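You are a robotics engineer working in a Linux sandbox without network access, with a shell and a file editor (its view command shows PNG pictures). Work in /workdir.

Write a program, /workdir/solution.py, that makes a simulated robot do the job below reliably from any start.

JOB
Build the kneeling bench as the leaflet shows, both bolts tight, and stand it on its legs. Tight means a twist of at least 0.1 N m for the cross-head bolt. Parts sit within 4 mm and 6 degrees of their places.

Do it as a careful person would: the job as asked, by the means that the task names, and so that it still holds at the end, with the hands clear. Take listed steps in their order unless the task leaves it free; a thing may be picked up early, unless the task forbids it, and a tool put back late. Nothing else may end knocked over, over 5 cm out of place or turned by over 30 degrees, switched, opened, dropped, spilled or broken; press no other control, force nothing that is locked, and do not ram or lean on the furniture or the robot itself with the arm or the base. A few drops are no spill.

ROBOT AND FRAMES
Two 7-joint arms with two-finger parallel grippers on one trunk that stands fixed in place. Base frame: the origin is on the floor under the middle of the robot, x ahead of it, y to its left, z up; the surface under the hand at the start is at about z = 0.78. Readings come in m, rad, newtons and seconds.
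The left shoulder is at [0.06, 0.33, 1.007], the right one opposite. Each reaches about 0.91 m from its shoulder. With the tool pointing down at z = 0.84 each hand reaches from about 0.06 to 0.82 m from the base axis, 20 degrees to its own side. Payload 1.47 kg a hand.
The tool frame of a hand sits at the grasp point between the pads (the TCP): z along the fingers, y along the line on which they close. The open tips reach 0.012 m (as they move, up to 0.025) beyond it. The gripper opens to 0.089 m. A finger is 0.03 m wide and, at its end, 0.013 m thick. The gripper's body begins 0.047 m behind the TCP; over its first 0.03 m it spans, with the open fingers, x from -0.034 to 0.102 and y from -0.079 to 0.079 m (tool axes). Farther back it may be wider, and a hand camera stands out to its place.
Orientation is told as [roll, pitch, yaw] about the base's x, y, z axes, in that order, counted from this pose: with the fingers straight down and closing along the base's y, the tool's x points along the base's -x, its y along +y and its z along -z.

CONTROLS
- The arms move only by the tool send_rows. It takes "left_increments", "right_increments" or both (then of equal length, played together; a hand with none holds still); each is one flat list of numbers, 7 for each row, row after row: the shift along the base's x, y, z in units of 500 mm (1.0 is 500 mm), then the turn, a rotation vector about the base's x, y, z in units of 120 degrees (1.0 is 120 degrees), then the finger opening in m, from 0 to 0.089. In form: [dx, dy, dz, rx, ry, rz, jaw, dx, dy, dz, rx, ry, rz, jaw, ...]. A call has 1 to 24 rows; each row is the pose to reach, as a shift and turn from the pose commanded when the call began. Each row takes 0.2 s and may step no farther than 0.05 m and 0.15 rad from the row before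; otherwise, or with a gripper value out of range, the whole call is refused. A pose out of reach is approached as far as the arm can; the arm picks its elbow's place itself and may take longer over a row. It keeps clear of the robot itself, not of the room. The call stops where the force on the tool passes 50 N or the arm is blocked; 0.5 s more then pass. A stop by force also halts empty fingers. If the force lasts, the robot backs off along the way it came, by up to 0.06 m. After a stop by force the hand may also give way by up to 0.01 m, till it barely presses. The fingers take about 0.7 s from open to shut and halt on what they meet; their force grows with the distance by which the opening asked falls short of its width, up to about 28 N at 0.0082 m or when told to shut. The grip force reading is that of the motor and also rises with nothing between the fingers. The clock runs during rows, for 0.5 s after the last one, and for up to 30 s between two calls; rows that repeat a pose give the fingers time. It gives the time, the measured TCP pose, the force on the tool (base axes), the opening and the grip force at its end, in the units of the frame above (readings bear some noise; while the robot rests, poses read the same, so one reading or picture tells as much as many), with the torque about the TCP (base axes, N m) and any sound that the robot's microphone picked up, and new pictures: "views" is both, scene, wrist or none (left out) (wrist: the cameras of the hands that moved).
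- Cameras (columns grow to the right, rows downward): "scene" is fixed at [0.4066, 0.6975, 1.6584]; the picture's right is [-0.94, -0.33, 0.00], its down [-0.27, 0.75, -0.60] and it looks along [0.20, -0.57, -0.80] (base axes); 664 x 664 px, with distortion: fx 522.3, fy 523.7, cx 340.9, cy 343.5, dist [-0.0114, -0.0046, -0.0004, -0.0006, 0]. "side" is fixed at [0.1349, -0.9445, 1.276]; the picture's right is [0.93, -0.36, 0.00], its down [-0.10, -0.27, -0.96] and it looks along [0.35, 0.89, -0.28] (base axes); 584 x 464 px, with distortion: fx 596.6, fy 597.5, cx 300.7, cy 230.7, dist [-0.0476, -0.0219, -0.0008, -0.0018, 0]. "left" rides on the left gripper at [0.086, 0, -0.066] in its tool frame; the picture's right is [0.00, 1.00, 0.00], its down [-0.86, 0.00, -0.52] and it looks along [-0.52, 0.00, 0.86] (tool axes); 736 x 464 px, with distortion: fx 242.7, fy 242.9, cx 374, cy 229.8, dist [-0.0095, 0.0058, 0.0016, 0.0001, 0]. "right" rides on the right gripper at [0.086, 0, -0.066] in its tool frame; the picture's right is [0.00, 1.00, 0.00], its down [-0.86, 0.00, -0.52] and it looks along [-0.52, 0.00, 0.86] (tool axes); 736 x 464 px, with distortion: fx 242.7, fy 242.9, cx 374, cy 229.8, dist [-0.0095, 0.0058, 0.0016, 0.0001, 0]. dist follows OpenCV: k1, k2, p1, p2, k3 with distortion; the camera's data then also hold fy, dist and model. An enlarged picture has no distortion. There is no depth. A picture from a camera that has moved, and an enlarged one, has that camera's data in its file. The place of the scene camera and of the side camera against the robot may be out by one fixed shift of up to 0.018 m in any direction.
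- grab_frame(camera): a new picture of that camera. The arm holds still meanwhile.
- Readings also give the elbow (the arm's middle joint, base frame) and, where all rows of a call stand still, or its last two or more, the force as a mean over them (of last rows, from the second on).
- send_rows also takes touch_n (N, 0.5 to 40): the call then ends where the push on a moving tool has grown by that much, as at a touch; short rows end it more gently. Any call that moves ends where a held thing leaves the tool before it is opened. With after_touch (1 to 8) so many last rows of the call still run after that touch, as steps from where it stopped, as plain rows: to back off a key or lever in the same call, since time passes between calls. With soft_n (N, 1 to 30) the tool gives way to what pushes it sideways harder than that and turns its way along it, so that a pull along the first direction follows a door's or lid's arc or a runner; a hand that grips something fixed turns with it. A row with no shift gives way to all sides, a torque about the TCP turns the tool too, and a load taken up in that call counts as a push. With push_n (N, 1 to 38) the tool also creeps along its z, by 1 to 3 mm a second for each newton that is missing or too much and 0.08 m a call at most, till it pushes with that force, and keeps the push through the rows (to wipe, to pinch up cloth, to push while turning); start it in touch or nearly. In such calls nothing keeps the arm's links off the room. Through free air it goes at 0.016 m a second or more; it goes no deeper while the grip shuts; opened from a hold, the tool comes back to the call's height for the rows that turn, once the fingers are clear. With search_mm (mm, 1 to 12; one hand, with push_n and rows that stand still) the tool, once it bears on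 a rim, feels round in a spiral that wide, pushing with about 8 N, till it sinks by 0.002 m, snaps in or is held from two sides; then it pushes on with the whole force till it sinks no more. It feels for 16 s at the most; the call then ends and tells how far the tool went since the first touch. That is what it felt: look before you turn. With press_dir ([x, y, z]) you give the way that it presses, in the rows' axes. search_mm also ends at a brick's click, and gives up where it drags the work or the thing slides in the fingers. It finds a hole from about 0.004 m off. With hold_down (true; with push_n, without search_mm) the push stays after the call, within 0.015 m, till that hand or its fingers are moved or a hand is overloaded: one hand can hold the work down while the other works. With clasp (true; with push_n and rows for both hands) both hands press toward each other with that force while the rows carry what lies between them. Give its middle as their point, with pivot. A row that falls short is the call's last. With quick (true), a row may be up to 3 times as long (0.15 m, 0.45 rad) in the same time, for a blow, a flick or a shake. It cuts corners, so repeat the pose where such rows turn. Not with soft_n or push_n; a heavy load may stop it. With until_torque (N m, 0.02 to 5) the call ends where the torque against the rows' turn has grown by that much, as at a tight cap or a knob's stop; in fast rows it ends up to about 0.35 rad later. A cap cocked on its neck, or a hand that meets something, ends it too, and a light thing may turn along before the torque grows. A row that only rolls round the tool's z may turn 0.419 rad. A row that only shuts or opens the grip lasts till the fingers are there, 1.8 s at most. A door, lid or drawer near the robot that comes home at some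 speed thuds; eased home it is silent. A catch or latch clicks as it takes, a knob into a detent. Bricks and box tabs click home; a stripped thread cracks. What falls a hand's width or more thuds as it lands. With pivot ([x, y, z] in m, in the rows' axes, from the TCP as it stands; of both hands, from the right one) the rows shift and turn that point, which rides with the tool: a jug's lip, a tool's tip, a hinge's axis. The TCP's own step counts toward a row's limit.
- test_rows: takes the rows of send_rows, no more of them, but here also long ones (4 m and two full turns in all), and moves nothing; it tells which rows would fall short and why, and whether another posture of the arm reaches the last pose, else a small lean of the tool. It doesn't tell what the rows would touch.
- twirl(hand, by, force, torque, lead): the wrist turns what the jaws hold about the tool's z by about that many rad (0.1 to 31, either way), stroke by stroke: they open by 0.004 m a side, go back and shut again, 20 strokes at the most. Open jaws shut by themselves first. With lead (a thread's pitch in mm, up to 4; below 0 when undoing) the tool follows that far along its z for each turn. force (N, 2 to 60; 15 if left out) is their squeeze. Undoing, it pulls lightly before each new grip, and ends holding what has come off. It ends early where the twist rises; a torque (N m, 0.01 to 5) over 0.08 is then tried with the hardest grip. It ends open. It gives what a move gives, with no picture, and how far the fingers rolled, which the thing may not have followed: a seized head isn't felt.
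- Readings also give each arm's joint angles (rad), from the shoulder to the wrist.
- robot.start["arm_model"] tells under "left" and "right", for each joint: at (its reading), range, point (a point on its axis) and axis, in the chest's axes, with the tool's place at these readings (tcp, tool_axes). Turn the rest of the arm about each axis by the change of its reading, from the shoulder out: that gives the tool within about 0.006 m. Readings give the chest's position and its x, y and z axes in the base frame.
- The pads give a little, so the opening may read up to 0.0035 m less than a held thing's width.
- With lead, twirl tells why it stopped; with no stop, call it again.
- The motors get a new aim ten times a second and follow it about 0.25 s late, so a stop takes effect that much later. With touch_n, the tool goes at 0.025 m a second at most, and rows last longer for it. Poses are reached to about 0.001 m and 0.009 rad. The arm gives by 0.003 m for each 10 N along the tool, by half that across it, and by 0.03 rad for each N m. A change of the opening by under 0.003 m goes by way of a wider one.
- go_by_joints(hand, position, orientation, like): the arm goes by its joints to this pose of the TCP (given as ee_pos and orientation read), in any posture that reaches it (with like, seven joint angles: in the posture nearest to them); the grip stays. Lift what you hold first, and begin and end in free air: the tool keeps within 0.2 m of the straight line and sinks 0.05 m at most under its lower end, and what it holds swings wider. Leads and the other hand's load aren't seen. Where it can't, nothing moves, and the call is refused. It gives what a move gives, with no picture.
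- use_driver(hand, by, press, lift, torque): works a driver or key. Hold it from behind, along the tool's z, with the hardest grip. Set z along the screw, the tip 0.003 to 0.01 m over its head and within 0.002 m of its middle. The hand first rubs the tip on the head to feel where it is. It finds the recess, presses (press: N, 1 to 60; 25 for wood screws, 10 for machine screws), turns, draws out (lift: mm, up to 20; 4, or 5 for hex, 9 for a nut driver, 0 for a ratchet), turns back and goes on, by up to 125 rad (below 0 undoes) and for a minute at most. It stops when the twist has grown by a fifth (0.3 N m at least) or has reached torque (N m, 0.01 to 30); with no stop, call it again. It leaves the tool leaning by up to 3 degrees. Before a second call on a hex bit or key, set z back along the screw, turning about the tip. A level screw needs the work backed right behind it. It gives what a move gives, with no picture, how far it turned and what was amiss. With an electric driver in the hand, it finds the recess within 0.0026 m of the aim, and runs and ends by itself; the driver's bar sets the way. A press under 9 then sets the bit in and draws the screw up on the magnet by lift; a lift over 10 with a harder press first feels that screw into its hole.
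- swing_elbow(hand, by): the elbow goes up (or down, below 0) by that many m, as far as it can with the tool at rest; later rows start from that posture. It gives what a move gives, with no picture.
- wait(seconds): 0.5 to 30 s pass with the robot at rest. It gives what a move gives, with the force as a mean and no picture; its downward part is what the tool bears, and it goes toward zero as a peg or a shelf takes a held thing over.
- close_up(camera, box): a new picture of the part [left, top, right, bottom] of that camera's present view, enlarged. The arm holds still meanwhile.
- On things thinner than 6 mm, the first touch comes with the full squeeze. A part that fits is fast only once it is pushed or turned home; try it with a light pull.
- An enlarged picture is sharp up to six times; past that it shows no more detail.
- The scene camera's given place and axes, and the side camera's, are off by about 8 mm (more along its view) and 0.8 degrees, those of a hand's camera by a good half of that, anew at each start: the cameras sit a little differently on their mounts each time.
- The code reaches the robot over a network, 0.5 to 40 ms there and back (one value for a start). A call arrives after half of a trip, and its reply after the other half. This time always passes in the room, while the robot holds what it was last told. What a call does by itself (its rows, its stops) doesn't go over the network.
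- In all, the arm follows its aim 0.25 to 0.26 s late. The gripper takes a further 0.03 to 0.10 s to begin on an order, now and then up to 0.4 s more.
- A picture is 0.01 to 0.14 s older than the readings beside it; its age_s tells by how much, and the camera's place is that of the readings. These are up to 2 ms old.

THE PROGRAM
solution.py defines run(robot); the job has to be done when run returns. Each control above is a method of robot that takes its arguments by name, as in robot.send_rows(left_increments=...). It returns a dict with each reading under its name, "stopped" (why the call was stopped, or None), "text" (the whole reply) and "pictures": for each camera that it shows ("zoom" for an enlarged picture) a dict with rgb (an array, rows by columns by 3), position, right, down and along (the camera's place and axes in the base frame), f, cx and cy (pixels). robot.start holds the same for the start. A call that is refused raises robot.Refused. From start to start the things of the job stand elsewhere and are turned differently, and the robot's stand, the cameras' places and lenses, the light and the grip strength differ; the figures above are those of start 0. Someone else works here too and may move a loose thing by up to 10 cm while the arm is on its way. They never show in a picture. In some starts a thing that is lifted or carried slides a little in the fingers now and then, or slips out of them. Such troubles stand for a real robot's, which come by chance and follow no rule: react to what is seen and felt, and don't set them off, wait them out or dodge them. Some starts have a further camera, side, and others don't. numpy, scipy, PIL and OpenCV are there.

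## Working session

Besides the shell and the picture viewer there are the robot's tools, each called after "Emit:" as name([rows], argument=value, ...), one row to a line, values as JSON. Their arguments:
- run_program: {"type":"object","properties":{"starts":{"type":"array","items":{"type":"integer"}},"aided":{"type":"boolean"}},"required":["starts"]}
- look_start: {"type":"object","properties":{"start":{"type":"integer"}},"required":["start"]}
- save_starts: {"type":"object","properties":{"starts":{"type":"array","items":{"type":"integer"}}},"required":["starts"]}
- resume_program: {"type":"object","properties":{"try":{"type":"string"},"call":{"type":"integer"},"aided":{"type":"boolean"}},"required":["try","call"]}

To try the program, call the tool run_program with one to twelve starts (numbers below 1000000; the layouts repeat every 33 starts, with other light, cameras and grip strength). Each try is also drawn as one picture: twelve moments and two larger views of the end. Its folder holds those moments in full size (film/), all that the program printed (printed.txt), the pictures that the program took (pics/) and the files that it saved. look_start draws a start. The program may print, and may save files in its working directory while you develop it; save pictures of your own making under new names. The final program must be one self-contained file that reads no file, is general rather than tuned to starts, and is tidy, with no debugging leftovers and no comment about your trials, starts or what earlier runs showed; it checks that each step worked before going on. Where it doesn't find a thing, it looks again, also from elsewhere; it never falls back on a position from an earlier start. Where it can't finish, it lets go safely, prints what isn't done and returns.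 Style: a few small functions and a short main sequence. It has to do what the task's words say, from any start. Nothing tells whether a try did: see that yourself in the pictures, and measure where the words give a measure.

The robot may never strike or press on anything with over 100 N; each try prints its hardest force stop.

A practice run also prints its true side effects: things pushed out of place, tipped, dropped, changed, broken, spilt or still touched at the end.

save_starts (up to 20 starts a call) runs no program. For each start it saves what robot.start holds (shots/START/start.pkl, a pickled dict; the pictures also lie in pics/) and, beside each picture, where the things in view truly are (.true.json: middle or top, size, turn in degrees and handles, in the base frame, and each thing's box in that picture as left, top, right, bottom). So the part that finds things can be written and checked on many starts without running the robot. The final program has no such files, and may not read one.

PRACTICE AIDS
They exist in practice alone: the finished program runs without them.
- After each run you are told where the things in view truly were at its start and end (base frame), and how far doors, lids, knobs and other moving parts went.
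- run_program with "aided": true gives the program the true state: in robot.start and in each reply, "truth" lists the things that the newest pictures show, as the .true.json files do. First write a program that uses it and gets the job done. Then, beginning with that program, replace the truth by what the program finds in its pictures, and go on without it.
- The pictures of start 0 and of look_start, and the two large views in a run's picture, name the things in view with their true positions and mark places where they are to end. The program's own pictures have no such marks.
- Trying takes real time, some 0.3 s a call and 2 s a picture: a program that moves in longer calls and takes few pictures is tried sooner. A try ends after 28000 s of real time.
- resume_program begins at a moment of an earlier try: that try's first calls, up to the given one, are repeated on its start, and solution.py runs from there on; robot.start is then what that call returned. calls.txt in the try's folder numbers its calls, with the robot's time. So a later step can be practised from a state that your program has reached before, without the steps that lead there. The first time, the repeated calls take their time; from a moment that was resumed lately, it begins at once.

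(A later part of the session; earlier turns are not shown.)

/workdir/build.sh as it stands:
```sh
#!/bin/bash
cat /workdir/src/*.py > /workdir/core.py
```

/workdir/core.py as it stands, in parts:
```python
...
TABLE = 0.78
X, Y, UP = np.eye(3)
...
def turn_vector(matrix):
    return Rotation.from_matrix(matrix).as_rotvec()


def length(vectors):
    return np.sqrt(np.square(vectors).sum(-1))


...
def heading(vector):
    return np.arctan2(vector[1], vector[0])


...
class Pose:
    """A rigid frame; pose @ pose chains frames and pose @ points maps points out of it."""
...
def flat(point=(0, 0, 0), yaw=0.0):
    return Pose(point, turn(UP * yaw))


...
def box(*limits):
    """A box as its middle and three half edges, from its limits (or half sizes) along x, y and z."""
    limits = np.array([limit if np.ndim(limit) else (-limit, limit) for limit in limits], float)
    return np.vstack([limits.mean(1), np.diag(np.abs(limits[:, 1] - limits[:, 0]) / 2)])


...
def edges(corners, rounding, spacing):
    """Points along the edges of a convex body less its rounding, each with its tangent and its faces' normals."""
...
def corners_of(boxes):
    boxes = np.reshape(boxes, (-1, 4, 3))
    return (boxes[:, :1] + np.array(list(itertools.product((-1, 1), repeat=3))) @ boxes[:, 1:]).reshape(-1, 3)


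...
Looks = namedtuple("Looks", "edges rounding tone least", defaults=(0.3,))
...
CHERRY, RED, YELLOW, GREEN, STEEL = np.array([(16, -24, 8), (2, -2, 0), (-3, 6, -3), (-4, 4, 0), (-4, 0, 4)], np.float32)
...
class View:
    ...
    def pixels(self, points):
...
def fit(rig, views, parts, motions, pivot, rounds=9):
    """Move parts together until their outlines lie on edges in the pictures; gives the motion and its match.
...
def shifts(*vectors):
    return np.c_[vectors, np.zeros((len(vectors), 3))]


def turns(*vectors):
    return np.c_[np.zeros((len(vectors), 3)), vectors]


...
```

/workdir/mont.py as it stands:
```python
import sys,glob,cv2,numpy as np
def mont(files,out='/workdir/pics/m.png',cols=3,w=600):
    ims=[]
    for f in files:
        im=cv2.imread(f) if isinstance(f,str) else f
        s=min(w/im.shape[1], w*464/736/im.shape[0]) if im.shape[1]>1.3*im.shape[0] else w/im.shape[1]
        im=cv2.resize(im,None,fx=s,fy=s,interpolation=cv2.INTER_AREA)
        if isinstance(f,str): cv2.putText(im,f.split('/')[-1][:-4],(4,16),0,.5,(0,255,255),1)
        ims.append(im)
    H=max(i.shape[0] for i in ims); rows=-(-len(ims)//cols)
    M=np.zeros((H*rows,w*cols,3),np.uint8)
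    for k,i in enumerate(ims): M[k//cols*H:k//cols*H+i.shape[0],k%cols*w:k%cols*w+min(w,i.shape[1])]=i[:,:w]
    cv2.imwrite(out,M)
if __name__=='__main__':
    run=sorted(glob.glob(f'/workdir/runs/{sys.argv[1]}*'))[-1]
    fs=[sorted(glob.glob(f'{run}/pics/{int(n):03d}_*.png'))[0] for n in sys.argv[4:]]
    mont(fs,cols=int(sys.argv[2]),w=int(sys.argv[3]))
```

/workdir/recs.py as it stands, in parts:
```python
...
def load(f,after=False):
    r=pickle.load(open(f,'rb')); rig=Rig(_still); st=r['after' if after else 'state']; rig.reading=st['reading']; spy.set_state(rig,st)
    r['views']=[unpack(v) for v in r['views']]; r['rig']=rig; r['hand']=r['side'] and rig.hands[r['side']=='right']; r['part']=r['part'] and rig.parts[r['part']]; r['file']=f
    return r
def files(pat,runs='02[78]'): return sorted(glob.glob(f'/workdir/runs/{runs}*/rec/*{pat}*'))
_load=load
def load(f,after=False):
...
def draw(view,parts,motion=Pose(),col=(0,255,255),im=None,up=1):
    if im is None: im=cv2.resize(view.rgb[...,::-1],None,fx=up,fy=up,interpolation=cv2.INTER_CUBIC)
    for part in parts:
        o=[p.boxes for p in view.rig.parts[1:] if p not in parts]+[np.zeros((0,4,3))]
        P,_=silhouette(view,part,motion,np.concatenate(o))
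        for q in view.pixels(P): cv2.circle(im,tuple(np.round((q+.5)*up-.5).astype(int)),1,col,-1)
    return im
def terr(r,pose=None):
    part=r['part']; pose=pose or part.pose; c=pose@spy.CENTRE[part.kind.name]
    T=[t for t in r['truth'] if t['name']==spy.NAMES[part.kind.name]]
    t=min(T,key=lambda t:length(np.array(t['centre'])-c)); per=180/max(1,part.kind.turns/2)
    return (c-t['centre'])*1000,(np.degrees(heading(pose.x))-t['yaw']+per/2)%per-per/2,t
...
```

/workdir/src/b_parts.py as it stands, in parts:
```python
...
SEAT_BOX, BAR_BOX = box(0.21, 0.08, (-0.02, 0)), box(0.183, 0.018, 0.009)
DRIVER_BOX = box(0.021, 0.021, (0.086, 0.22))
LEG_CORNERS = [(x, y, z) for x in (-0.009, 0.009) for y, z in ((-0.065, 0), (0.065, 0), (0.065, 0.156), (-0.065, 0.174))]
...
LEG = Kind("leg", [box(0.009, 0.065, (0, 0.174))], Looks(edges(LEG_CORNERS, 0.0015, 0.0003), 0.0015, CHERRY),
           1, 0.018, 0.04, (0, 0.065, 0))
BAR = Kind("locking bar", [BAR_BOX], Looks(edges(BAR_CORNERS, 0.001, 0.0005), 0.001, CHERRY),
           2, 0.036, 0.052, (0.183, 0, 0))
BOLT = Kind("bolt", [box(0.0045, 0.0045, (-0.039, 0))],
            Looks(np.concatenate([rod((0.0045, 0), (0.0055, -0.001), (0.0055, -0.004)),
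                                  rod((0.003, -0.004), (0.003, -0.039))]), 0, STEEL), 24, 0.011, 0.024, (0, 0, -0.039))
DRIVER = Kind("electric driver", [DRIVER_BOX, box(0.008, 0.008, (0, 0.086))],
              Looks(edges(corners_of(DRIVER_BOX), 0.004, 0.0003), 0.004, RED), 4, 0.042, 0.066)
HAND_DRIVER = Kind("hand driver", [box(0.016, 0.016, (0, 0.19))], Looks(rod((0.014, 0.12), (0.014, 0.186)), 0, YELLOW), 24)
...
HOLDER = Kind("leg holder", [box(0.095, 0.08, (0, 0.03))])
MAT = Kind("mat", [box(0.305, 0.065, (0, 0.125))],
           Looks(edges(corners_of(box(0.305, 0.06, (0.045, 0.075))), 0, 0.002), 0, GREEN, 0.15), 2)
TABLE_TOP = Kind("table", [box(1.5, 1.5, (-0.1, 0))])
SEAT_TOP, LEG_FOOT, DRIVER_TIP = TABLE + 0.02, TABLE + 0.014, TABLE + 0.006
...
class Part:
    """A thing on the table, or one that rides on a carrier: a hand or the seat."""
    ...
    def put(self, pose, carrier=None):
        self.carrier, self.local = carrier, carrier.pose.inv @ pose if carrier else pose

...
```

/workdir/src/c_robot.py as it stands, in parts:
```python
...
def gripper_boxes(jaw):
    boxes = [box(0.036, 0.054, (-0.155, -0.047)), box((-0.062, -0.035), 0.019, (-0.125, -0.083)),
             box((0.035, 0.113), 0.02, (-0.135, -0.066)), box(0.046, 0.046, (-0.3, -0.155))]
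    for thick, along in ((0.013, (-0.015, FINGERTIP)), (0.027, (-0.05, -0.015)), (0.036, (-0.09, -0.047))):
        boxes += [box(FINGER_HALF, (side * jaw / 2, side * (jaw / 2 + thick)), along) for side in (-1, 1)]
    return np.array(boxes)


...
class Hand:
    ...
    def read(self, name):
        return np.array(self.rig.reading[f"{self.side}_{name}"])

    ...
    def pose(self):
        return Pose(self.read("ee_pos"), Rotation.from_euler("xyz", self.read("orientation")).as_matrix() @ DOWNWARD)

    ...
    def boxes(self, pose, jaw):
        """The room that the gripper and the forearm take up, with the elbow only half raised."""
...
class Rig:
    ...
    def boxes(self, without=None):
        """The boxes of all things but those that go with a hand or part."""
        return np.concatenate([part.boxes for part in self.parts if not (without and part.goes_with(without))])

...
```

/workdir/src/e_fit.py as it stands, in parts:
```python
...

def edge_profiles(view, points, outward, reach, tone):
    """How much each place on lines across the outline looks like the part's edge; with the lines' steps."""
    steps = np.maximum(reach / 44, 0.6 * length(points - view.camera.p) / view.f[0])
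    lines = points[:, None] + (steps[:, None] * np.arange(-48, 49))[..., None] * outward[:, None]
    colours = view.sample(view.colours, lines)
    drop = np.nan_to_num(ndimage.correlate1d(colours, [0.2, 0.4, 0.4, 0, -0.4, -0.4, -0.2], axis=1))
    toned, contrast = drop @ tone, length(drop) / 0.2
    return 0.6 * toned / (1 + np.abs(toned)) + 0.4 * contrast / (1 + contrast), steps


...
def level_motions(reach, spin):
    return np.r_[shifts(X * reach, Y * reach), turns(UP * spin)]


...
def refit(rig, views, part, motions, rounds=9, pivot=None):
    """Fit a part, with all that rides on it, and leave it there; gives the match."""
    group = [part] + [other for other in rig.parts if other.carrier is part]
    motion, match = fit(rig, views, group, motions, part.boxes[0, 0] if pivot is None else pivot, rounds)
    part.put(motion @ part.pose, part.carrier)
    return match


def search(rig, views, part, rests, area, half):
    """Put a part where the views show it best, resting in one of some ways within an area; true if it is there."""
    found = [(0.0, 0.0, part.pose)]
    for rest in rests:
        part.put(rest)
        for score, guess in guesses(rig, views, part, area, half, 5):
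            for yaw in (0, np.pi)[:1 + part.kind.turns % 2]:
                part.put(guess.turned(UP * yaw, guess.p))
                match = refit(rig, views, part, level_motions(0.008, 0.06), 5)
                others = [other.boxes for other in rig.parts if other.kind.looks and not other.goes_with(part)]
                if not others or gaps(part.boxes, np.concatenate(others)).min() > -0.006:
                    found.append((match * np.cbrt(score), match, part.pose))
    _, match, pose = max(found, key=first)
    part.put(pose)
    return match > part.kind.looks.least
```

View /workdir/pics/m.png

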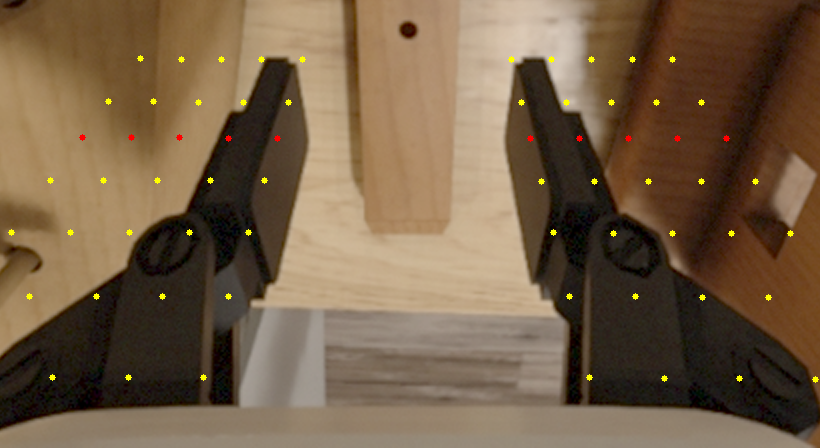

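```bash
cd /workdir && python - <<'E'
s=open('src/c_robot.py').read()
s=s.replace("(0.027, (-0.05, -0.015)), (0.036, (-0.09, -0.047))","(0.026, (-0.035, -0.015)), (0.038, (-0.09, -0.033))")
open('src/c_robot.py','w').write(s)
s=open('src/b_parts.py').read()
s=s.replace("[box(0.305, 0.065, (0, 0.125))]","[box(0.305, 0.09, (0, 0.125))]").replace("box(0.305, 0.06, (0.045, 0.075))","box(0.305, 0.085, (0.03, 0.05))")
open('src/b_parts.py','w').write(s)
E
./build.sh; cat > t_survey.py <<'E'
from recs import *
import sys,time
old=core.refit; LOGS=[]
for f in files('survey',sys.argv[1])[int(sys.argv[2])::2]:
    r=load(f); rig=r['rig']; rig.parts=rig.parts[:2]; views=r['views'][:10]; out=[]; t0=time.time()
    N=dict(spy.NAMES,**{'mat':'rolled green yoga mat','hand driver':'cross screwdriver'}); C=dict(spy.CENTRE,**{'mat':[0,0,.06],'hand driver':[0,0,.095]})
    for kind, height in ((MAT, TABLE), (DRIVER, DRIVER_TIP), (HAND_DRIVER, DRIVER_TIP), (LEG, LEG_FOOT), (LEG, LEG_FOOT),
                         (BAR, TABLE + 0.009), (BOLT, TABLE + 0.039), (BOLT, TABLE + 0.039)):
        part=Part(kind,flat(UP*height)); ok=search(rig,views,part,[part.pose],rig.front@Pose([.1,-.2,0]),(.45,.32)); rig.parts.append(part)
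        c=part.pose@C[kind.name]; T=[t for t in r['truth'] if t['name']==N[kind.name]]
        if T:
            t=min(T,key=lambda t:length(t['centre']-c)); per=360/kind.turns; dy=(np.degrees(heading(part.pose.x))+180-t.get('yaw',0)+per/2)%per-per/2
            out.append('%s %.0f/%.0f q%.2f%s'%(kind.name[:3],1000*length(t['centre']-c),dy if kind.turns<9 and kind is not MAT else 0,core.LAST[0][1],'' if ok else '!')+(' [%.3f %.3f]'%(core.LAST[0][0],core.LAST[1][0]) if kind is BOLT else ''))
    print(f.split('/')[3][9:],' | '.join(out),'%.0fs'%(time.time()-t0),flush=True)
E
python - <<'E'
s=open('/workdir/src/e_fit.py').read()
s=s.replace('''    _, match, pose = max(found, key=first)
    part.put(pose)
    return match > part.kind.looks.least
''','''    globals()['LAST']=sorted(found,key=first)[::-1]+found
    part.put(max(found, key=first)[2])
    return len(found) > 1 and refit(rig, views, part, level_motions(0.005, 0.2)) > part.kind.looks.least
''').replace("match = refit(rig, views, part, level_motions(0.008, 0.06), 5)","match = refit(rig, views, part, level_motions(0.01, 0.012 / size), 5)")
s=s.replace('''    found = [(0.0, 0.0, part.pose)]
''','''    found, size = [(0.0, 0.0, part.pose)], length(part.kind.boxes[0][1:3]).max()
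''').replace("level_motions(0.005, 0.2))","level_motions(0.005, 0.008 / size))")
open('/workdir/src/e_fit.py','w').write(s)
E
./build.sh; export OMP_NUM_THREADS=1 OPENBLAS_NUM_THREADS=1; for k in 0 1; do python t_survey.py 032 $k > /tmp/$k.txt 2>&1 & done; wait; cat /tmp/0.txt /tmp/1.txt
```

```text
12 ele 2/0 q0.42 | han 1/0 q0.56 | leg 0/-0 q0.43 | leg 1/-0 q0.45 | loc 1/-0 q0.51 | bol 1/0 q0.50 [0.267 0.163] | bol 1/0 q0.41 [0.163 0.110] 40s
14 ele 1/4 q0.38 | han 2/0 q0.61 | leg 1/0 q0.45 | leg 0/0 q0.49 | loc 1/0 q0.51 | bol 1/0 q0.39 [0.210 0.185] | bol 1/0 q0.38 [0.185 0.071] 37s
16 ele 2/2 q0.44 | han 2/0 q0.62 | leg 1/0 q0.48 | leg 1/0 q0.51 | loc 1/0 q0.53 | bol 1/0 q0.40 [0.204 0.130] | bol 2/0 q0.34 [0.130 0.100] 33s
18 mat 20/0 q0.34 | ele 1/1 q0.48 | han 3/0 q0.55 | leg 0/-0 q0.46 | leg 0/0 q0.49 | loc 1/1 q0.53 | bol 1/0 q0.45 [0.217 0.216] | bol 1/0 q0.42 [0.216 0.093] 39s
13 ele 1/-9 q0.41 | han 3/0 q0.53 | leg 1/0 q0.46 | leg 0/-0 q0.49 | loc 1/-0 q0.54 | bol 1/0 q0.37 [0.160 0.159] | bol 1/0 q0.39 [0.159 0.093] 40s
15 mat 34/0 q0.31 | ele 2/8 q0.40 | han 4/0 q0.46 | leg 1/0 q0.45 | leg 0/0 q0.49 | loc 0/0 q0.50 | bol 1/0 q0.47 [0.188 0.124] | bol 2/0 q0.34 [0.124 0.092] 37s
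17 ele 1/1 q0.52 | han 2/0 q0.60 | leg 1/-0 q0.49 | leg 1/-0 q0.49 | loc 1/0 q0.51 | bol 1/0 q0.42 [0.211 0.197] | bol 1/0 q0.45 [0.197 0.104] 36s
19 ele 1/1 q0.50 | han 2/0 q0.57 | leg 1/-1 q0.49 | leg 1/-1 q0.46 | loc 1/-0 q0.52 | bol 1/0 q0.43 [0.240 0.233] | bol 2/0 q0.44 [0.233 0.090] 40s
```

```bash
cd /workdir && cat > t_a.py <<'E'
from recs import *
from mont import mont
ims=[]
for f in files('sight_driver','032_start14')+files('held_driver','032_start14')[1:2]:
    r=load(f); p=r['part']; e,dy,t=terr(r); print(t,e,dy)
    if not p.carrier: p.put(flat(p.pose.p-e/1000,heading(p.pose.x)-np.radians(dy)))
    for v in r['views']:
        im=np.uint8(255*(v.rgb[...,::-1]/255.)**.6).copy(); ims.append(draw(v,[p],im=im))
mont(ims,cols=2,w=620)
E
python t_a.py
```

```text
{'name': 'electric cross screwdriver', 'centre': [0.334, 0.365, 0.939], 'size': [0.042, 0.042, 0.134], 'yaw': -26.0, 'tilt': 1, 'foot_top_z': [0.871, 1.007]} [-0.07 -1.82  0.  ] 4.313439104055135
{'name': 'electric cross screwdriver', 'centre': [0.334, 0.365, 0.939], 'size': [0.042, 0.042, 0.134], 'yaw': -26.0, 'tilt': 1, 'foot_top_z': [0.871, 1.007]} [0. 0. 0.] 0.0
{'name': 'electric cross screwdriver', 'centre': [0.367, -0.14, 1.021], 'size': [0.042, 0.042, 0.134], 'yaw': -90.0, 'tilt': 1, 'foot_top_z': [0.953, 1.089]} [-0.47 -0.36  0.1 ] 0.12626117407849335
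```

View /workdir/pics/m.png

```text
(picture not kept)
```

```bash
cd /workdir && cat > t_a.py <<'E'
from recs import *
R=[load(f) for f in files('held_driver','032')]
R=[r for r in R if length(terr(r)[0])<1.2][::2][:6]+[load(f) for f in files('sight_driver','032')[1:5]]
print(len(R))
for lo in (.096,.098,.1,.102,.104):
  out=[]
  for rd in (.003,.005,.007):
    K=DRIVER._replace(looks=Looks(edges(corners_of(box(.021,.021,(lo,.22))),rd,.0003),rd,RED)); Q=[]
    for r in R:
        p=r['part']; p.kind=K; P=r['hand'].pose
        mo=np.r_[shifts(P.x*.001,P.y*.001),turns(P.x*.02,P.y*.02,P.z*(.02 if p.carrier else .15))]
        m,q=fit(r['rig'],r['views'],[p],mo,p.pose@[0,0,.17],7); Q.append(q)
    out.append('%.3f/%.3f'%(np.mean(Q[:-4]),np.mean(Q[-4:])))
  print(lo,*out)
E
export OMP_NUM_THREADS=1; python t_a.py
```

```text
10
0.096 0.327/0.408 0.391/0.485 0.394/0.487
0.098 0.347/0.433 0.404/0.491 0.408/0.493
0.1 0.375/0.448 0.413/0.505 0.418/0.509
0.102 0.388/0.453 0.425/0.519 0.432/0.515
0.104 0.403/0.477 0.454/0.530 0.437/0.520
```

```bash
cd /workdir && sed -i 's/for lo in (.096,.098,.1,.102,.104)/for lo in (.104,.106,.108,.11,.112)/; s/for rd in (.003,.005,.007)/for rd in (.005,.006,.007)/' t_a.py && export OMP_NUM_THREADS=1; python t_a.py
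```

```text
10
0.104 0.454/0.530 0.450/0.531 0.437/0.520
0.106 0.486/0.530 0.481/0.534 0.478/0.531
0.108 0.505/0.523 0.498/0.536 0.496/0.533
0.11 0.506/0.516 0.505/0.535 0.499/0.537
0.112 0.496/0.504 0.497/0.528 0.502/0.537
```

```bash
cd /workdir && python - <<'E'
s=open('src/b_parts.py').read()
s=s.replace("Looks(edges(corners_of(DRIVER_BOX), 0.004, 0.0003), 0.004, RED)","Looks(edges(corners_of(DRIVER_BOX), 0.006, 0.0003), 0.006, RED)")
s=s.replace("DRIVER_BOX = box(0.021, 0.021, (0.086, 0.22))","DRIVER_BOX = box(0.021, 0.021, (0.11, 0.22))")
s=s.replace("[DRIVER_BOX, box(0.008, 0.008, (0, 0.086))]","[DRIVER_BOX, box(0.013, 0.013, (0.086, 0.11)), box(0.004, 0.004, (0, 0.086))]")
open('src/b_parts.py','w').write(s)
E
./build.sh; cat > t_held.py <<'E'
from recs import *
import sys,time
kind=sys.argv[1]; E=[]
for f in files('held_'+kind,sys.argv[2])[int(sys.argv[3]) if len(sys.argv)>3 else 0::int(sys.argv[4]) if len(sys.argv)>4 else 1]:
    r=load(f); h=r['hand']; p=r['part']; P=h.pose; t=time.time(); rig=r['rig']; L=p.pose
    R={'leg':(.03,.2),'bar':(.02,.15),'bolt':(.008,.3),'driver':(.02,.15)}[kind]
    pv=P@[0,0,.012]; e0,_,tt=terr(r)
    q0=refit(rig,r['views'],p,np.r_[shifts(P.y*.002,P.x*.0005),turns(P.x*.015,P.z*.015)],7,pv)
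    q=refit(rig,r['views'],p,np.r_[shifts(P.x*R[0],P.z*R[0],P.y*.001),turns(P.y*R[1],P.x*.005,P.z*.005)],12,pv)
    m=p.pose@L.inv; e,_,_=terr(r); lead=(p.pose@p.kind.lead-L@p.kind.lead)@P.R*1000
    print(f.split('/')[3][9:],f.split('/')[-1][:3],'q %.2f %.2f'%(q0,q),'mv',((m@pv-pv)@P.R*1000).round(1),'%.1f'%np.degrees(turn_vector(m.R)@P.y),'lead',lead.round(1),'err',(e@P.R).round(1),'was',(e0@P.R).round(1),'tilt %.1f/%d'%(np.degrees(np.arccos(min(1,p.pose.z[2]))),tt['tilt']))
E
export OMP_NUM_THREADS=1; python t_held.py leg 032 1 2 > /tmp/0.txt & python t_held.py driver 032 > /tmp/1.txt; wait; cat /tmp/0.txt /tmp/1.txt | sed 's/\[ */[/g; s/  */ /g'
```

```text
12 004 q 0.15 0.26 mv [6.8 -1.7 0. ] 5.3 lead [19.1 -3. 5.4] err [10.5 -2.4 -7.1] was [-0.3 -0.1 -6.8] tilt 5.2/0
12 009 q 0.17 0.35 mv [18.9 -0.6 -1.9] -4.6 lead [8.2 2.6 2.8] err [15.8 -0.4 -1.9] was [0.4 -0.3 0.2] tilt 4.8/1
13 004 q 0.17 0.47 mv [20.2 -0.2 -5.3] -1.9 lead [15.9 1. -7.5] err [19.4 -0.2 -5.5] was [0.7 -0.4 -0.2] tilt 1.9/0
13 010 q 0.14 0.42 mv [19.8 0.4 -2.6] -1.8 lead [15.7 3.1 -0.6] err [19. 1.6 -2.3] was [0.5 0.5 0.3] tilt 1.9/1
14 004 q 0.20 0.29 mv [1.1 -1.3 -0.8] 1.1 lead [3.5 -4.5 0.3] err [0.8 -2.7 -0.9] was [-1. -0.3 -0. ] tilt 1.9/0
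14 009 q 0.16 0.20 mv [4.6 -1.1 -7.2] -0.4 lead [3.6 0.7 -6.7] err [3.7 -0.6 -6.8] was [-0.5 0.1 0.4] tilt 0.9/1
15 005 q 0.12 0.44 mv [15.5 -0.1 -1.4] 0.1 lead [15.7 0.7 -1.5] err [15. 0.6 -1.8] was [-0.4 -0.5 -0.4] tilt 0.3/0
15 010 q 0.19 0.26 mv [6.3 -1.4 -2.3] -0.8 lead [4.6 -5.7 -3.3] err [5.7 -3.5 -1.9] was [-0.1 -0.6 0.5] tilt 2.1/0
16 004 q 0.19 0.42 mv [15.2 0.2 -2. ] 0.7 lead [16.7 2.2 -1. ] err [15.6 0.7 -1.8] was [-0.1 0.3 0.1] tilt 0.6/1
16 009 q 0.26 0.33 mv [4.2 -1.1 -2.4] -0.4 lead [3.2 -5.9 -2.9] err [4. -3. -2.4] was [0.1 -0.2 -0. ] tilt 2.4/0
17 005 q 0.19 0.25 mv [5.7 -0.7 -0.7] -1.1 lead [3.2 -3.2 -2. ] err [5.2 -2. -0.3] was [0.4 -0.5 0.4] tilt 1.4/0
17 010 q 0.20 0.34 mv [26.3 -0.6 -6.1] -1.9 lead [21.9 -3. -8.4] err [24.1 -1.1 -6.2] was [-0.8 0.5 -0.1] tilt 2.1/1
18 004 q 0.19 0.42 mv [17.5 0.7 -3.7] -0.6 lead [16.2 1. -4.3] err [17.3 0.7 -4. ] was [0.2 -0.2 -0.3] tilt 0.7/0
18 009 q 0.22 0.31 mv [2. -1.4 -1.1] 0.4 lead [3.1 -4.9 -0.8] err [2.6 -2.9 -0.7] was [0.2 -0.2 0.5] tilt 1.6/0
19 004 q 0.16 0.40 mv [11.7 -0.7 -2.9] 1.0 lead [13.8 -3.4 -1.5] err [11.5 -2.1 -2.3] was [-1. 0. 0.5] tilt 1.9/0
19 009 q 0.16 0.44 mv [23. 0.5 -2.4] -2.0 lead [18.5 1.7 -0.3] err [21.6 1.3 -2.3] was [0.1 0.5 0.2] tilt 2.2/0
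14 038 q 0.43 0.49 mv [1.1 -0.3 0.8] -4.0 lead [-11. -2.8 0.3] err [-0.5 -0.7 0.2] was [-0.1 -0. -0.5] tilt 3.9/1
14 039 q 0.45 0.49 mv [1.4 -0.2 0.9] -3.9 lead [-10.6 -2.2 0.5] err [0.2 0. 0.8] was [0.4 0.5 -0.1] tilt 4.2/1
14 041 q 0.44 0.48 mv [1.5 -0. 1.2] -4.1 lead [-11.1 -0.7 0.8] err [0.1 -0.5 1.3] was [0.2 -0.4 0.1] tilt 3.9/1
14 043 q 0.36 0.49 mv [0.9 -0. -2.6] -3.5 lead [-9.8 1.4 -3. ] err [0. -0.4 -0.1] was [0.5 -0.6 2.6] tilt 3.5/1
14 045 q 0.41 0.46 mv [1.2 -0.9 0.5] -3.8 lead [-10.2 0.7 0.1] err [-0.3 0.2 0.7] was [-0.2 1. 0.3] tilt 3.8/1
14 047 q 0.31 0.45 mv [1.3 -0.9 -4. ] -4.2 lead [-11.4 -0.2 -4.5] err [-0.1 -0.3 0.6] was [0.1 0.5 4.7] tilt 4.2/1
14 049 q 0.39 0.49 mv [0.5 -0.4 0.4] -4.0 lead [-11.4 0.8 -0.1] err [-0.5 0. -0.1] was [0.1 0.3 -0.4] tilt 3.9/1
16 038 q 0.49 0.53 mv [-0. 0.1 0.2] -2.1 lead [-6.4 -2.5 0.1] err [-0.6 0.2 0.5] was [0.3 0.4 0.3] tilt 2.3/0
16 039 q 0.51 0.55 mv [-0.5 -0.3 1.1] -2.0 lead [-6.7 -1.9 0.9] err [-0.8 -0.6 0.6] was [0.5 -0. -0.5] tilt 1.9/1
16 041 q 0.46 0.56 mv [-0. 0.2 -0.4] -2.7 lead [-8.4 -1.9 -0.7] err [-1.3 -0.2 0.6] was [-0.1 -0.1 1.1] tilt 2.7/1
16 043 q 0.43 0.56 mv [-0.5 -0.1 -0.6] -2.7 lead [-8.7 -1.6 -0.8] err [-1.1 -0.4 0.4] was [0.4 -0.2 1. ] tilt 2.9/1
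16 045 q 0.38 0.56 mv [-0.2 -0.5 -2.4] -3.9 lead [-12.3 -1.6 -2.9] err [-1.1 -0.7 -0.2] was [0.6 -0.1 2.3] tilt 4.1/2
16 047 q 0.45 0.53 mv [0.8 -0.2 -0. ] -3.9 lead [-11. -0.8 -0.5] err [-0.6 -0.6 0.6] was [0.1 -0.3 0.8] tilt 3.9/2
17 038 q 0.46 0.51 mv [0. -0.3 0.5] -2.5 lead [-7.7 -1.7 0.3] err [-0.1 -0.2 0. ] was [0.9 0.3 -0.4] tilt 2.6/1
17 039 q 0.47 0.49 mv [1. -0. 0.] -2.2 lead [-5.8 -1.6 -0.1] err [-0.4 -0.4 -0. ] was [-0.5 -0.2 0. ] tilt 2.4/0
17 041 q 0.32 0.50 mv [1.4 -0.1 -1.3] -4.8 lead [-13.3 0.8 -1.9] err [-0.7 -0.2 -0.3] was [-0.2 -0.3 1.1] tilt 4.5/2
17 043 q 0.37 0.51 mv [1.1 0. -0.7] -4.6 lead [-13.1 -0. -1.3] err [-0.3 -0.1 0.5] was [0.4 -0.1 1.3] tilt 4.9/3
17 045 q 0.36 0.51 mv [1.4 -0.3 -1.6] -4.9 lead [-13.5 1.3 -2.3] err [-0.3 -0.4 -0.3] was [0.2 -0.3 1.5] tilt 4.5/2
17 047 q 0.35 0.51 mv [1.6 -0.4 -1.4] -5.0 lead [-13.8 1.1 -2.2] err [-0.3 -0.5 -0.1] was [0.1 -0.3 1.5] tilt 5.2/3
17 049 q 0.35 0.51 mv [2.1 -0.1 -1.4] -5.5 lead [-14.9 0.9 -2.3] err [-1.2 -0.3 0.2] was [-1.1 -0.3 1.8] tilt 5.4/3
17 051 q 0.34 0.49 mv [-0.9 -1. -0.9] -3.4 lead [-11.2 2.3 -1.3] err [-0.6 -0.2 -1. ] was [1.6 0.4 -0. ] tilt 3.8/3
17 053 q 0.40 0.51 mv [2.4 -0.6 0.6] -5.8 lead [-15. -0.5 -0.4] err [-0.5 -0.3 0.8] was [-0.9 0.3 0.5] tilt 5.8/3
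18 037 q 0.51 0.53 mv [0.9 -0.2 -0. ] -2.3 lead [-6.1 -1.7 -0.2] err [-0.4 0. 0.3] was [-0.4 0.4 0.3] tilt 2.5/0
18 038 q 0.48 0.49 mv [0.9 0.2 0.3] -2.5 lead [-6.8 -1.2 0.2] err [0.1 -0.1 0.8] was [0.2 -0.1 0.5] tilt 2.4/0
18 040 q 0.41 0.47 mv [0.6 0.1 -0.7] -3.0 lead [-8.5 1.6 -1. ] err [-0.1 -0.3 0.2] was [0.4 -0.5 1. ] tilt 3.1/1
18 042 q 0.41 0.45 mv [1. 0.1 -0.7] -2.9 lead [-7.8 1.9 -0.9] err [-0.2 -0.3 -0.3] was [-0.1 -0.6 0.4] tilt 3.1/1
18 044 q 0.39 0.45 mv [1.5 0. -1.6] -3.1 lead [-8. 1.6 -1.9] err [-0.7 0.6 0.2] was [-1. 0.4 1.9] tilt 2.9/1
18 046 q 0.42 0.52 mv [0.5 0.1 -0.8] -2.7 lead [-7.7 1.9 -0.9] err [0. 0.3 -0.5] was [0.5 0. 0.2] tilt 2.8/1
```

```bash
cd /workdir && cat > t_a.py <<'E'
from recs import *
from mont import mont
import sys
ims=[]
for a in sys.argv[2:]:
    s,n=a.split(':'); r=load(files(n+'_*','*_start'+s)[-1]); p=r['part']
    for v in r['views']:
        im=np.uint8(255*(v.rgb[...,::-1]/255.)**.6).copy(); ims.append(draw(v,[p],im=im))
mont(ims,cols=2,w=int(sys.argv[1]))
E
sed -i "s#def files(pat,runs='02\[78\]'): return sorted(glob.glob(f'/workdir/runs/{runs}\*/rec/\*{pat}\*'))#def files(pat,runs='02[78]'): return sorted(glob.glob(f'/workdir/runs/{runs}'+('' if 'start' in runs else '*')+f'/rec/*{pat}*'))#" recs.py; python t_a.py 600 13:004 18:009
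```

```text
(no output)
```

View /workdir/pics/m.png

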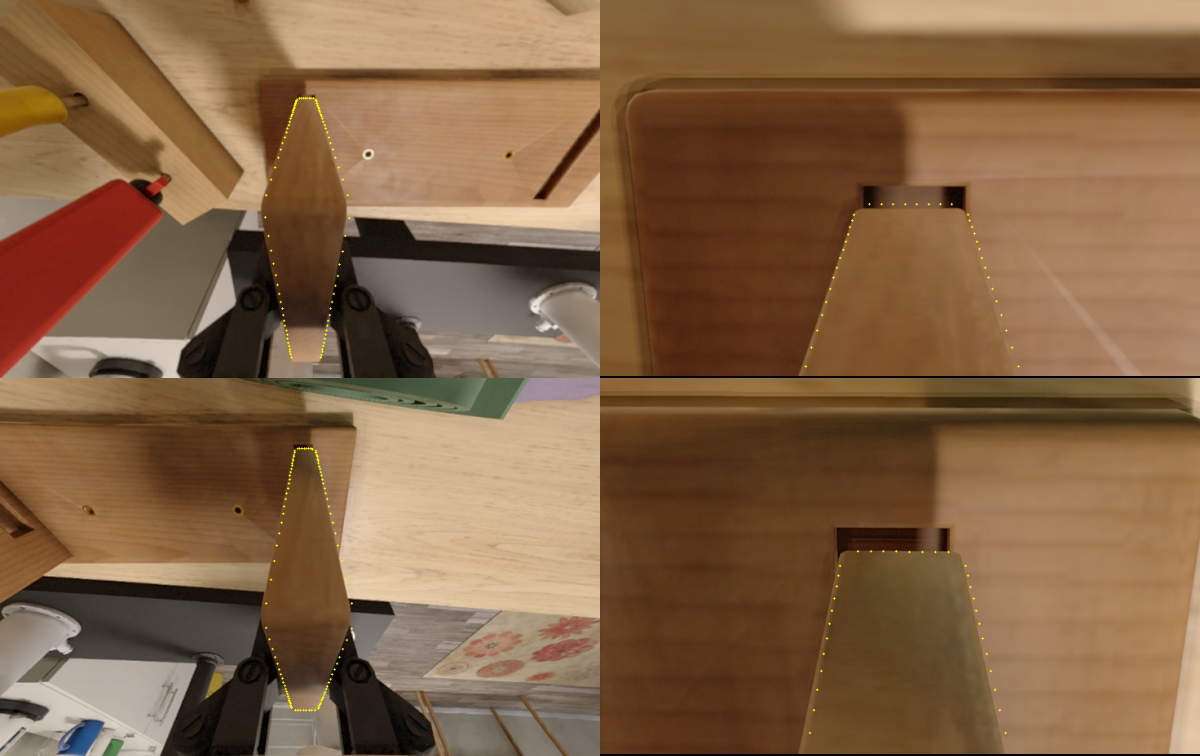

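```bash
cd /workdir && python - <<'E'
s=open('src/e_fit.py').read()
s=s.replace("    return 0.6 * toned / (1 + np.abs(toned)) + 0.4 * contrast / (1 + contrast), steps","    return (W[0] * toned + W[1] * np.abs(toned)) / (1 + np.abs(toned)) + W[2] * contrast / (W[3] + contrast), steps")
s=s.replace("def edge_profiles","W=[.6,0,.4,1]\ndef edge_profiles")
open('src/e_fit.py','w').write(s)
E
./build.sh; cat > t_held2.py <<'E'
from recs import *
import sys,time
kind=sys.argv[1]
RS=[load(f) for f in files('held_'+kind,sys.argv[2])]
R={'leg':(.03,.2),'bar':(.02,.15),'bolt':(.008,.3),'driver':(.02,.15)}[kind]
for W in eval(sys.argv[3]):
    core.W[:]=W; E=[]
    for r in RS:
        h=r['hand']; p=r['part']; P=h.pose; rig=r['rig']; L=p.pose; pv=P@[0,0,.012]; e0,_,tt=terr(r)
        q0=refit(rig,r['views'],p,np.r_[shifts(P.y*.002,P.x*.0005),turns(P.x*.015,P.z*.015)],7,pv)
        q=refit(rig,r['views'],p,np.r_[shifts(P.x*R[0],P.z*R[0],P.y*.001),turns(P.y*R[1],P.x*.005,P.z*.005)],12,pv)
        m=p.pose@L.inv; e,_,_=terr(r); lead=(p.pose@p.kind.lead-L@p.kind.lead)@P.R*1000
        E.append([q0,q,*(e@P.R),*lead,np.degrees(turn_vector(m.R)@P.y),length(e0)]); p.put(L,h)
    E=np.array(E); ok=E[:,-1]<1.5
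    print(W,'q',E[:,:2].mean(0),'err>2:',(length(E[:,2:5])>2).sum(),'of',len(E),'median',np.median(E[ok,2:9],0),'p80',np.percentile(np.abs(E[ok,2:9]),80,0),flush=True)
    if len(sys.argv)>4:
        for r,e in zip(RS,E):
            if length(e[2:5])>2 or e[-1]>1.5: print(r['file'].split('/')[3][9:],r['file'].split('/')[-1][:3],e.round(2))
E
export OMP_NUM_THREADS=1; python t_held2.py leg 032 '[[0,0,1,1],[0,0,1,.4]]' > /tmp/0.txt & python t_held2.py leg 032 '[[0,.5,.5,1],[.15,.35,.5,.5]]' > /tmp/1.txt; wait; cat /tmp/0.txt /tmp/1.txt | sed 's/\[ */[/g; s/  */ /g'
```

```text
[0, 0, 1, 1] q [0.66 0.67] err>2: 0 of 32 median [0.05 -0.03 -0.3 0.02 0.13 -0.46 -0.07] p80 [0.54 0.54 0.74 0.9 0.84 0.77 0.23]
[0, 0, 1, 0.4] q [0.78 0.8 ] err>2: 0 of 32 median [0.02 -0.06 -0.21 0.06 0.19 -0.36 -0.07] p80 [0.55 0.53 0.73 0.79 0.79 0.68 0.27]
[0, 0.5, 0.5, 1] q [0.53 0.55] err>2: 1 of 32 median [0.05 -0.08 -0.42 0.06 0.16 -0.59 -0.07] p80 [0.58 0.51 0.87 0.83 0.67 1.14 0.28]
[0.15, 0.35, 0.5, 0.5] q [0.52 0.54] err>2: 5 of 32 median [0.14 -0.1 -0.56 0.19 0.13 -0.63 -0.03] p80 [0.48 0.6 1.26 0.84 0.72 1.6 0.31]
```

```bash
cd /workdir && export OMP_NUM_THREADS=1; (python t_held2.py bar 032 '[[0,0,1,.6],[.6,0,.4,1]]' v; python t_held2.py driver 032 '[[0,0,1,.6]]') > /tmp/0.txt & python t_held2.py bolt 032 '[[0,0,1,.6],[.6,0,.4,1]]' v > /tmp/1.txt; wait; cat /tmp/0.txt /tmp/1.txt | sed 's/\[ */[/g; s/  */ /g' | cut -c1-170 | head -70
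```

```text
[0, 0, 1, 0.6] q [0.65 0.67] err>2: 14 of 41 median [0.01 -0.15 -0.69 -0.25 -0.07 -0.37 -0. ] p80 [2.61 0.44 1.01 2.5 1.18 2.24 0.53]
12 013 [0.64 0.66 -26.13 -0.28 -0.82 -26.19 0.23 2.24 -0.79 0.55]
12 014 [0.44 0.73 5.46 -0.04 0.17 4.23 -0.19 19.48 -4.29 5.69]
12 018 [0.59 0.65 -0.85 -2.01 -4.48 0.85 -2.98 3.9 1.27 4.5 ]
12 021 [0.59 0.6 -7.3 -0.26 -0.24 -6.33 -0.31 -0.42 0.02 1.02]
13 019 [0.71 0.75 -0.8 -0.19 -2.64 -0.59 -0.63 -3.44 -0.36 0.56]
14 014 [0.66 0.65 -3.38 0.01 -1.4 -2.65 0.24 0.83 -0.74 1.22]
14 018 [0.6 0.61 0.24 -1.73 -3.69 -0.55 -4.05 -5.53 -0.68 0.55]
14 024 [0.65 0.66 4.71 -0.47 -1.1 3.14 -1.14 -0.72 0.12 1.58]
15 018 [0.67 0.72 0.73 -0.44 -0.91 2.19 -1.13 -0.91 0.21 1.52]
15 022 [0.61 0.61 -3.09 -0.52 -0.52 -2.95 -0.39 0.14 -0.15 0.63]
15 025 [0.66 0.68 -4.05 -0.56 -0.66 -3.9 -0.33 -1.24 -0.18 0.47]
16 013 [0.63 0.59 -21.7 -0.05 -0.18 -20.84 -0.02 -3.04 0.45 1.65]
17 014 [0.62 0.62 2.61 -0.42 -0.79 2.5 0.32 0.18 -0.15 0.9 ]
17 022 [0.6 0.61 -5.3 -0.44 -0.82 -5.88 0.28 -0.79 0.07 0.64]
18 013 [0.67 0.72 -4.01 0.27 0.35 -4.6 1.55 0.06 0.04 0.62]
[0.6, 0, 0.4, 1] q [0.29 0.33] err>2: 35 of 41 median [1.02 0.06 -3.74 0.29 0.11 0.21 -0.82] p80 [17.01 1.77 14.92 16.37 2.87 14.93 7.02]
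12 014 [0.2 0.4 10.14 -1.67 0.38 8.65 -4.28 22.54 -5.18 5.69]
12 017 [0.28 0.26 3.07 0.72 -7.55 2.9 3.51 -13.18 -1.68 0.93]
12 018 [0.33 0.41 0.49 -1.83 0.49 3.57 -2.71 15.12 3.27 4.5 ]
12 021 [0.17 0.25 24.69 1.68 -41.75 19.4 1.72 5.62 -15.04 1.02]
13 014 [0.24 0.35 -15.24 -0.89 -0.5 -15.8 -0.34 1.33 -0.42 0.78]
13 015 [0.29 0.38 14.56 0.12 4.67 14.1 0.89 17.48 -4.03 0.24]
13 019 [0.3 0.28 -1.22 -0.94 -6.53 -1.75 -2.2 -11.9 -1.81 0.56]
13 022 [0.21 0.2 14.87 1.47 -40.25 7.41 2.87 9.85 -15.72 0.8 ]
13 025 [0.16 0.16 37.55 1.47 -27.12 26.91 1.14 33.17 -19.25 0.42]
14 013 [0.38 0.37 -3.87 -0.29 -0.62 -3.46 -0.19 -1.68 0.23 0.45]
14 014 [0.23 0.28 5.48 0.25 5.7 3.88 0.65 17.47 -3.82 1.22]
14 017 [0.28 0.28 -1.55 4.15 -43.9 -4.17 7.16 -91.88 -15.03 0.98]
14 021 [0.19 0.13 -1.23 4.81 -27.2 -5.18 5.47 13.65 -12.82 0.69]
14 024 [0.16 0.22 -12.71 -2.48 -11.05 -12.42 3.52 -36.41 -7.97 1.58]
15 015 [0.4 0.46 5.22 -1.42 -4.62 4.79 -2.19 -8.57 0.99 0.93]
15 018 [0.23 0.35 1.63 -1.01 -1.07 3.8 -2.59 2.53 1.35 1.52]
15 019 [0.34 0.33 1.2 0.57 -1.67 0.16 -0.23 -3.82 -0.61 0.91]
15 022 [0.19 0.18 19.85 6.02 -3.13 19.15 6.24 14.51 -5.48 0.63]
15 025 [0.21 0.29 -17.01 -1.88 -8.83 -16.37 -5.83 3.78 3.95 0.47]
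16 013 [0.43 0.45 2.64 -0.25 -0. 3.5 -0.52 -1.23 -0.06 1.65]
16 014 [0.31 0.41 10.61 -0.66 -2.04 9.8 -1.23 0.43 -1.04 1.17]
16 018 [0.37 0.38 -1.58 0.14 -11.77 -3.4 0.77 -25.76 -4.3 0.43]
16 021 [0.23 0.21 4.38 1.77 -39.89 -2.91 4.17 12.83 -16.68 0.53]
16 024 [0.17 0.2 24.99 0.94 -24.94 20.7 1.68 12.53 -11.83 0.41]
17 014 [0.41 0.38 6.55 -0.48 -1.29 6.43 0.4 0.59 -0.43 0.9 ]
17 015 [0.3 0.31 -30.2 -0.12 -2.87 -30.18 -1.37 -1.44 -0.38 0.23]
17 018 [0.44 0.47 1.2 -0.05 -2.36 0.7 -0.17 -1.86 0.13 0.63]
17 019 [0.28 0.28 -0.03 -0.34 -4.27 -1.53 -1.06 -7.97 -1.32 0.91]
17 022 [0.19 0.21 0.18 5.04 -10.36 -1.78 5.05 12.26 -7.02 0.64]
17 025 [0.2 0.26 -24.15 -0.73 -14.92 -23.81 -2.22 -14.93 -0.05 0.5 ]
18 013 [0.41 0.45 -7.49 0.06 1.57 -8.13 1.35 1.07 0.1 0.62]
18 014 [0.34 0.42 5.71 -0.56 -3.21 5.85 -0.27 -1.47 -0.6 0.49]
18 017 [0.46 0.46 1.19 -0.5 -1.87 1.44 -2.35 -0.81 0.22 0.69]
18 018 [0.29 0.34 -0.97 0.68 -13.55 -3.26 -1.13 -26.91 -4.37 1.12]
18 021 [0.16 0.18 -23.3 3.28 -12.76 -24.55 -1.84 -21.04 2.81 1.36]
18 024 [0.23 0.26 10.78 -2.09 -5.67 10.28 -0.42 -10.86 -1.7 0.63]
[0, 0, 1, 0.6] q [0.69 0.77] err>2: 0 of 28 median [-0.41 -0.13 -0.28 -5.28 -0.65 -0.58 -1.71] p80 [0.85 0.45 0.71 6.67 1.64 1.5 2.29]
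[0, 0, 1, 0.6] q [0.66 0.72] err>2: 22 of 22 median [-2.94 -0.1 2.42 -3.66 -0.4 2.92 -0.47] p80 [7.34 0.57 5.53 6.79 1.07 5.99 1.65]
13 028 [0.65 0.72 -2.5 -0.87 1.37 -3.66 -0.25 1.87 -1.33 0.97]
13 029 [0.66 0.74 -2.58 -0.36 2.05 -3.15 -0.62 2.24 -1.29 0.52]
13 033 [0.65 0.73 -2.85 -0.41 1.94 -2.96 -0.26 2.74 -1.07 0.84]
13 034 [0.68 0.76 -3.14 -0.97 -0.91 -0.69 -0.57 -0.32 6.04 0.83]
14 027 [0.67 0.69 -4. -0.01 2.42 -3.23 -0.16 2.92 -1.24 1.31]
14 028 [0.66 0.73 -2.65 -0.1 1.66 -3.86 -0.49 1.85 -1.72 0.79]
14 032 [0.59 0.62 -8.39 -0.15 1.16 -14.84 -0.96 -2.93 -19.18 1.27]
14 033 [0.62 0.66 -2.94 -0.51 5.44 -1. -0.99 5.99 6.93 0.43]
15 028 [0.7 0.78 -2.79 0.48 1.97 -3.88 0.84 2.36 -1.55 0.69]
15 029 [0.69 0.78 -1.9 0.58 1.92 -3.41 1.12 1.92 -1.65 0.97]
16 027 [0.73 0.78 -9.12 0.34 10.43 -7.33 -1.11 9.91 1.6 1.64]
16 028 [0.67 0.74 -3.73 -0.57 3.73 -3.76 -0.96 3.42 -0.38 0.35]
16 032 [0.68 0.75 -4.45 0.12 4.39 -4.93 -0.74 4.66 -0.46 0.83]
16 033 [0.69 0.74 -5.23 -1. 5.53 -5.32 -1.24 5.1 -0.21 0.41]
17 028 [0.66 0.72 -8.17 0.19 9.09 -7.2 1. 8.88 1.04 0.84]
```

```bash
cd /workdir && cat > t_a.py <<'E'
from recs import *
from mont import mont
import sys
ims=[]
for a in sys.argv[3:]:
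    s,n,*k=a.split(':'); r=load(files(n+'_*','*_start'+s)[-1]); p=r['part']
    for v in ([r['views'][int(k[0])]] if k else r['views']):
        im=np.uint8(255*(v.rgb[...,::-1]/255.)**.6).copy(); ims.append(draw(v,[p],im=im))
mont(ims,cols=int(sys.argv[2]),w=int(sys.argv[1]))
E
python t_a.py 560 3 16:013 14:018 17:022 13:029:1 16:027:1 14:032:1
```

```text
(no output)
```

View /workdir/pics/m.png

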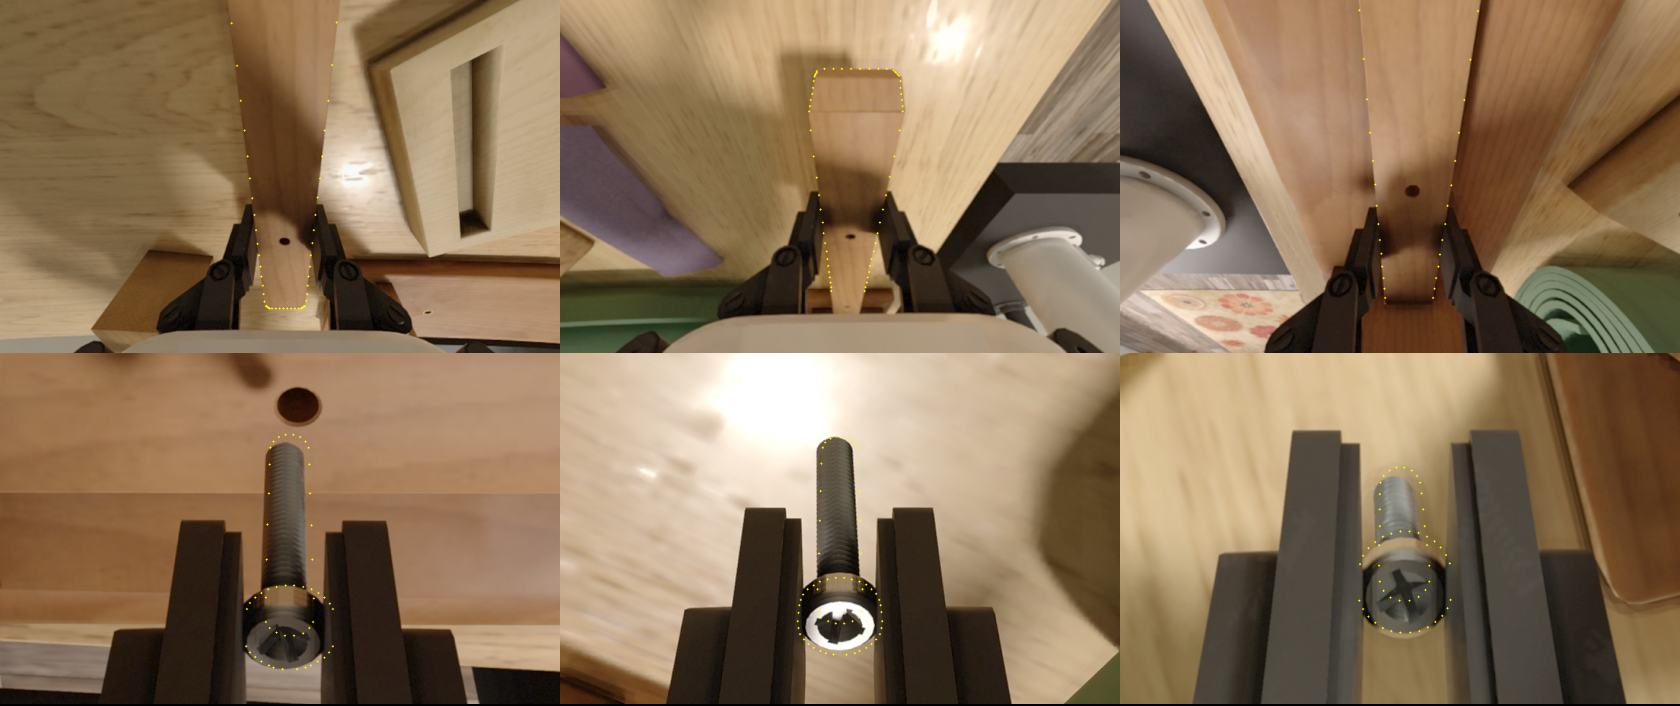

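```bash
cd /workdir && cat > t_b.py <<'E'
from recs import *
from mont import mont
ims=[]
for f in (files('held_driver','032')+files('held_driver','02[78]'))[::3][:21]:
    r=load(f); p=r['part']; v=r['views'][1]; q=v.pixels(p.pose.p).astype(int)
    im=cv2.copyMakeBorder(np.uint8(255*(v.rgb[...,::-1]/255.)**.8),150,150,150,150,0); q+=150
    c=im[q[1]-80:q[1]+130,q[0]-60:q[0]+60].copy(); cv2.circle(c,(60,80),1,(0,255,255),-1); ims.append(cv2.resize(c,None,fx=1.6,fy=1.6))
cv2.imwrite('pics/m.png',np.vstack([np.hstack(ims[i:i+7]) for i in (0,7,14)])); print(v.f)
E
python t_b.py
```

```text
[1187.5 1187.5]
```

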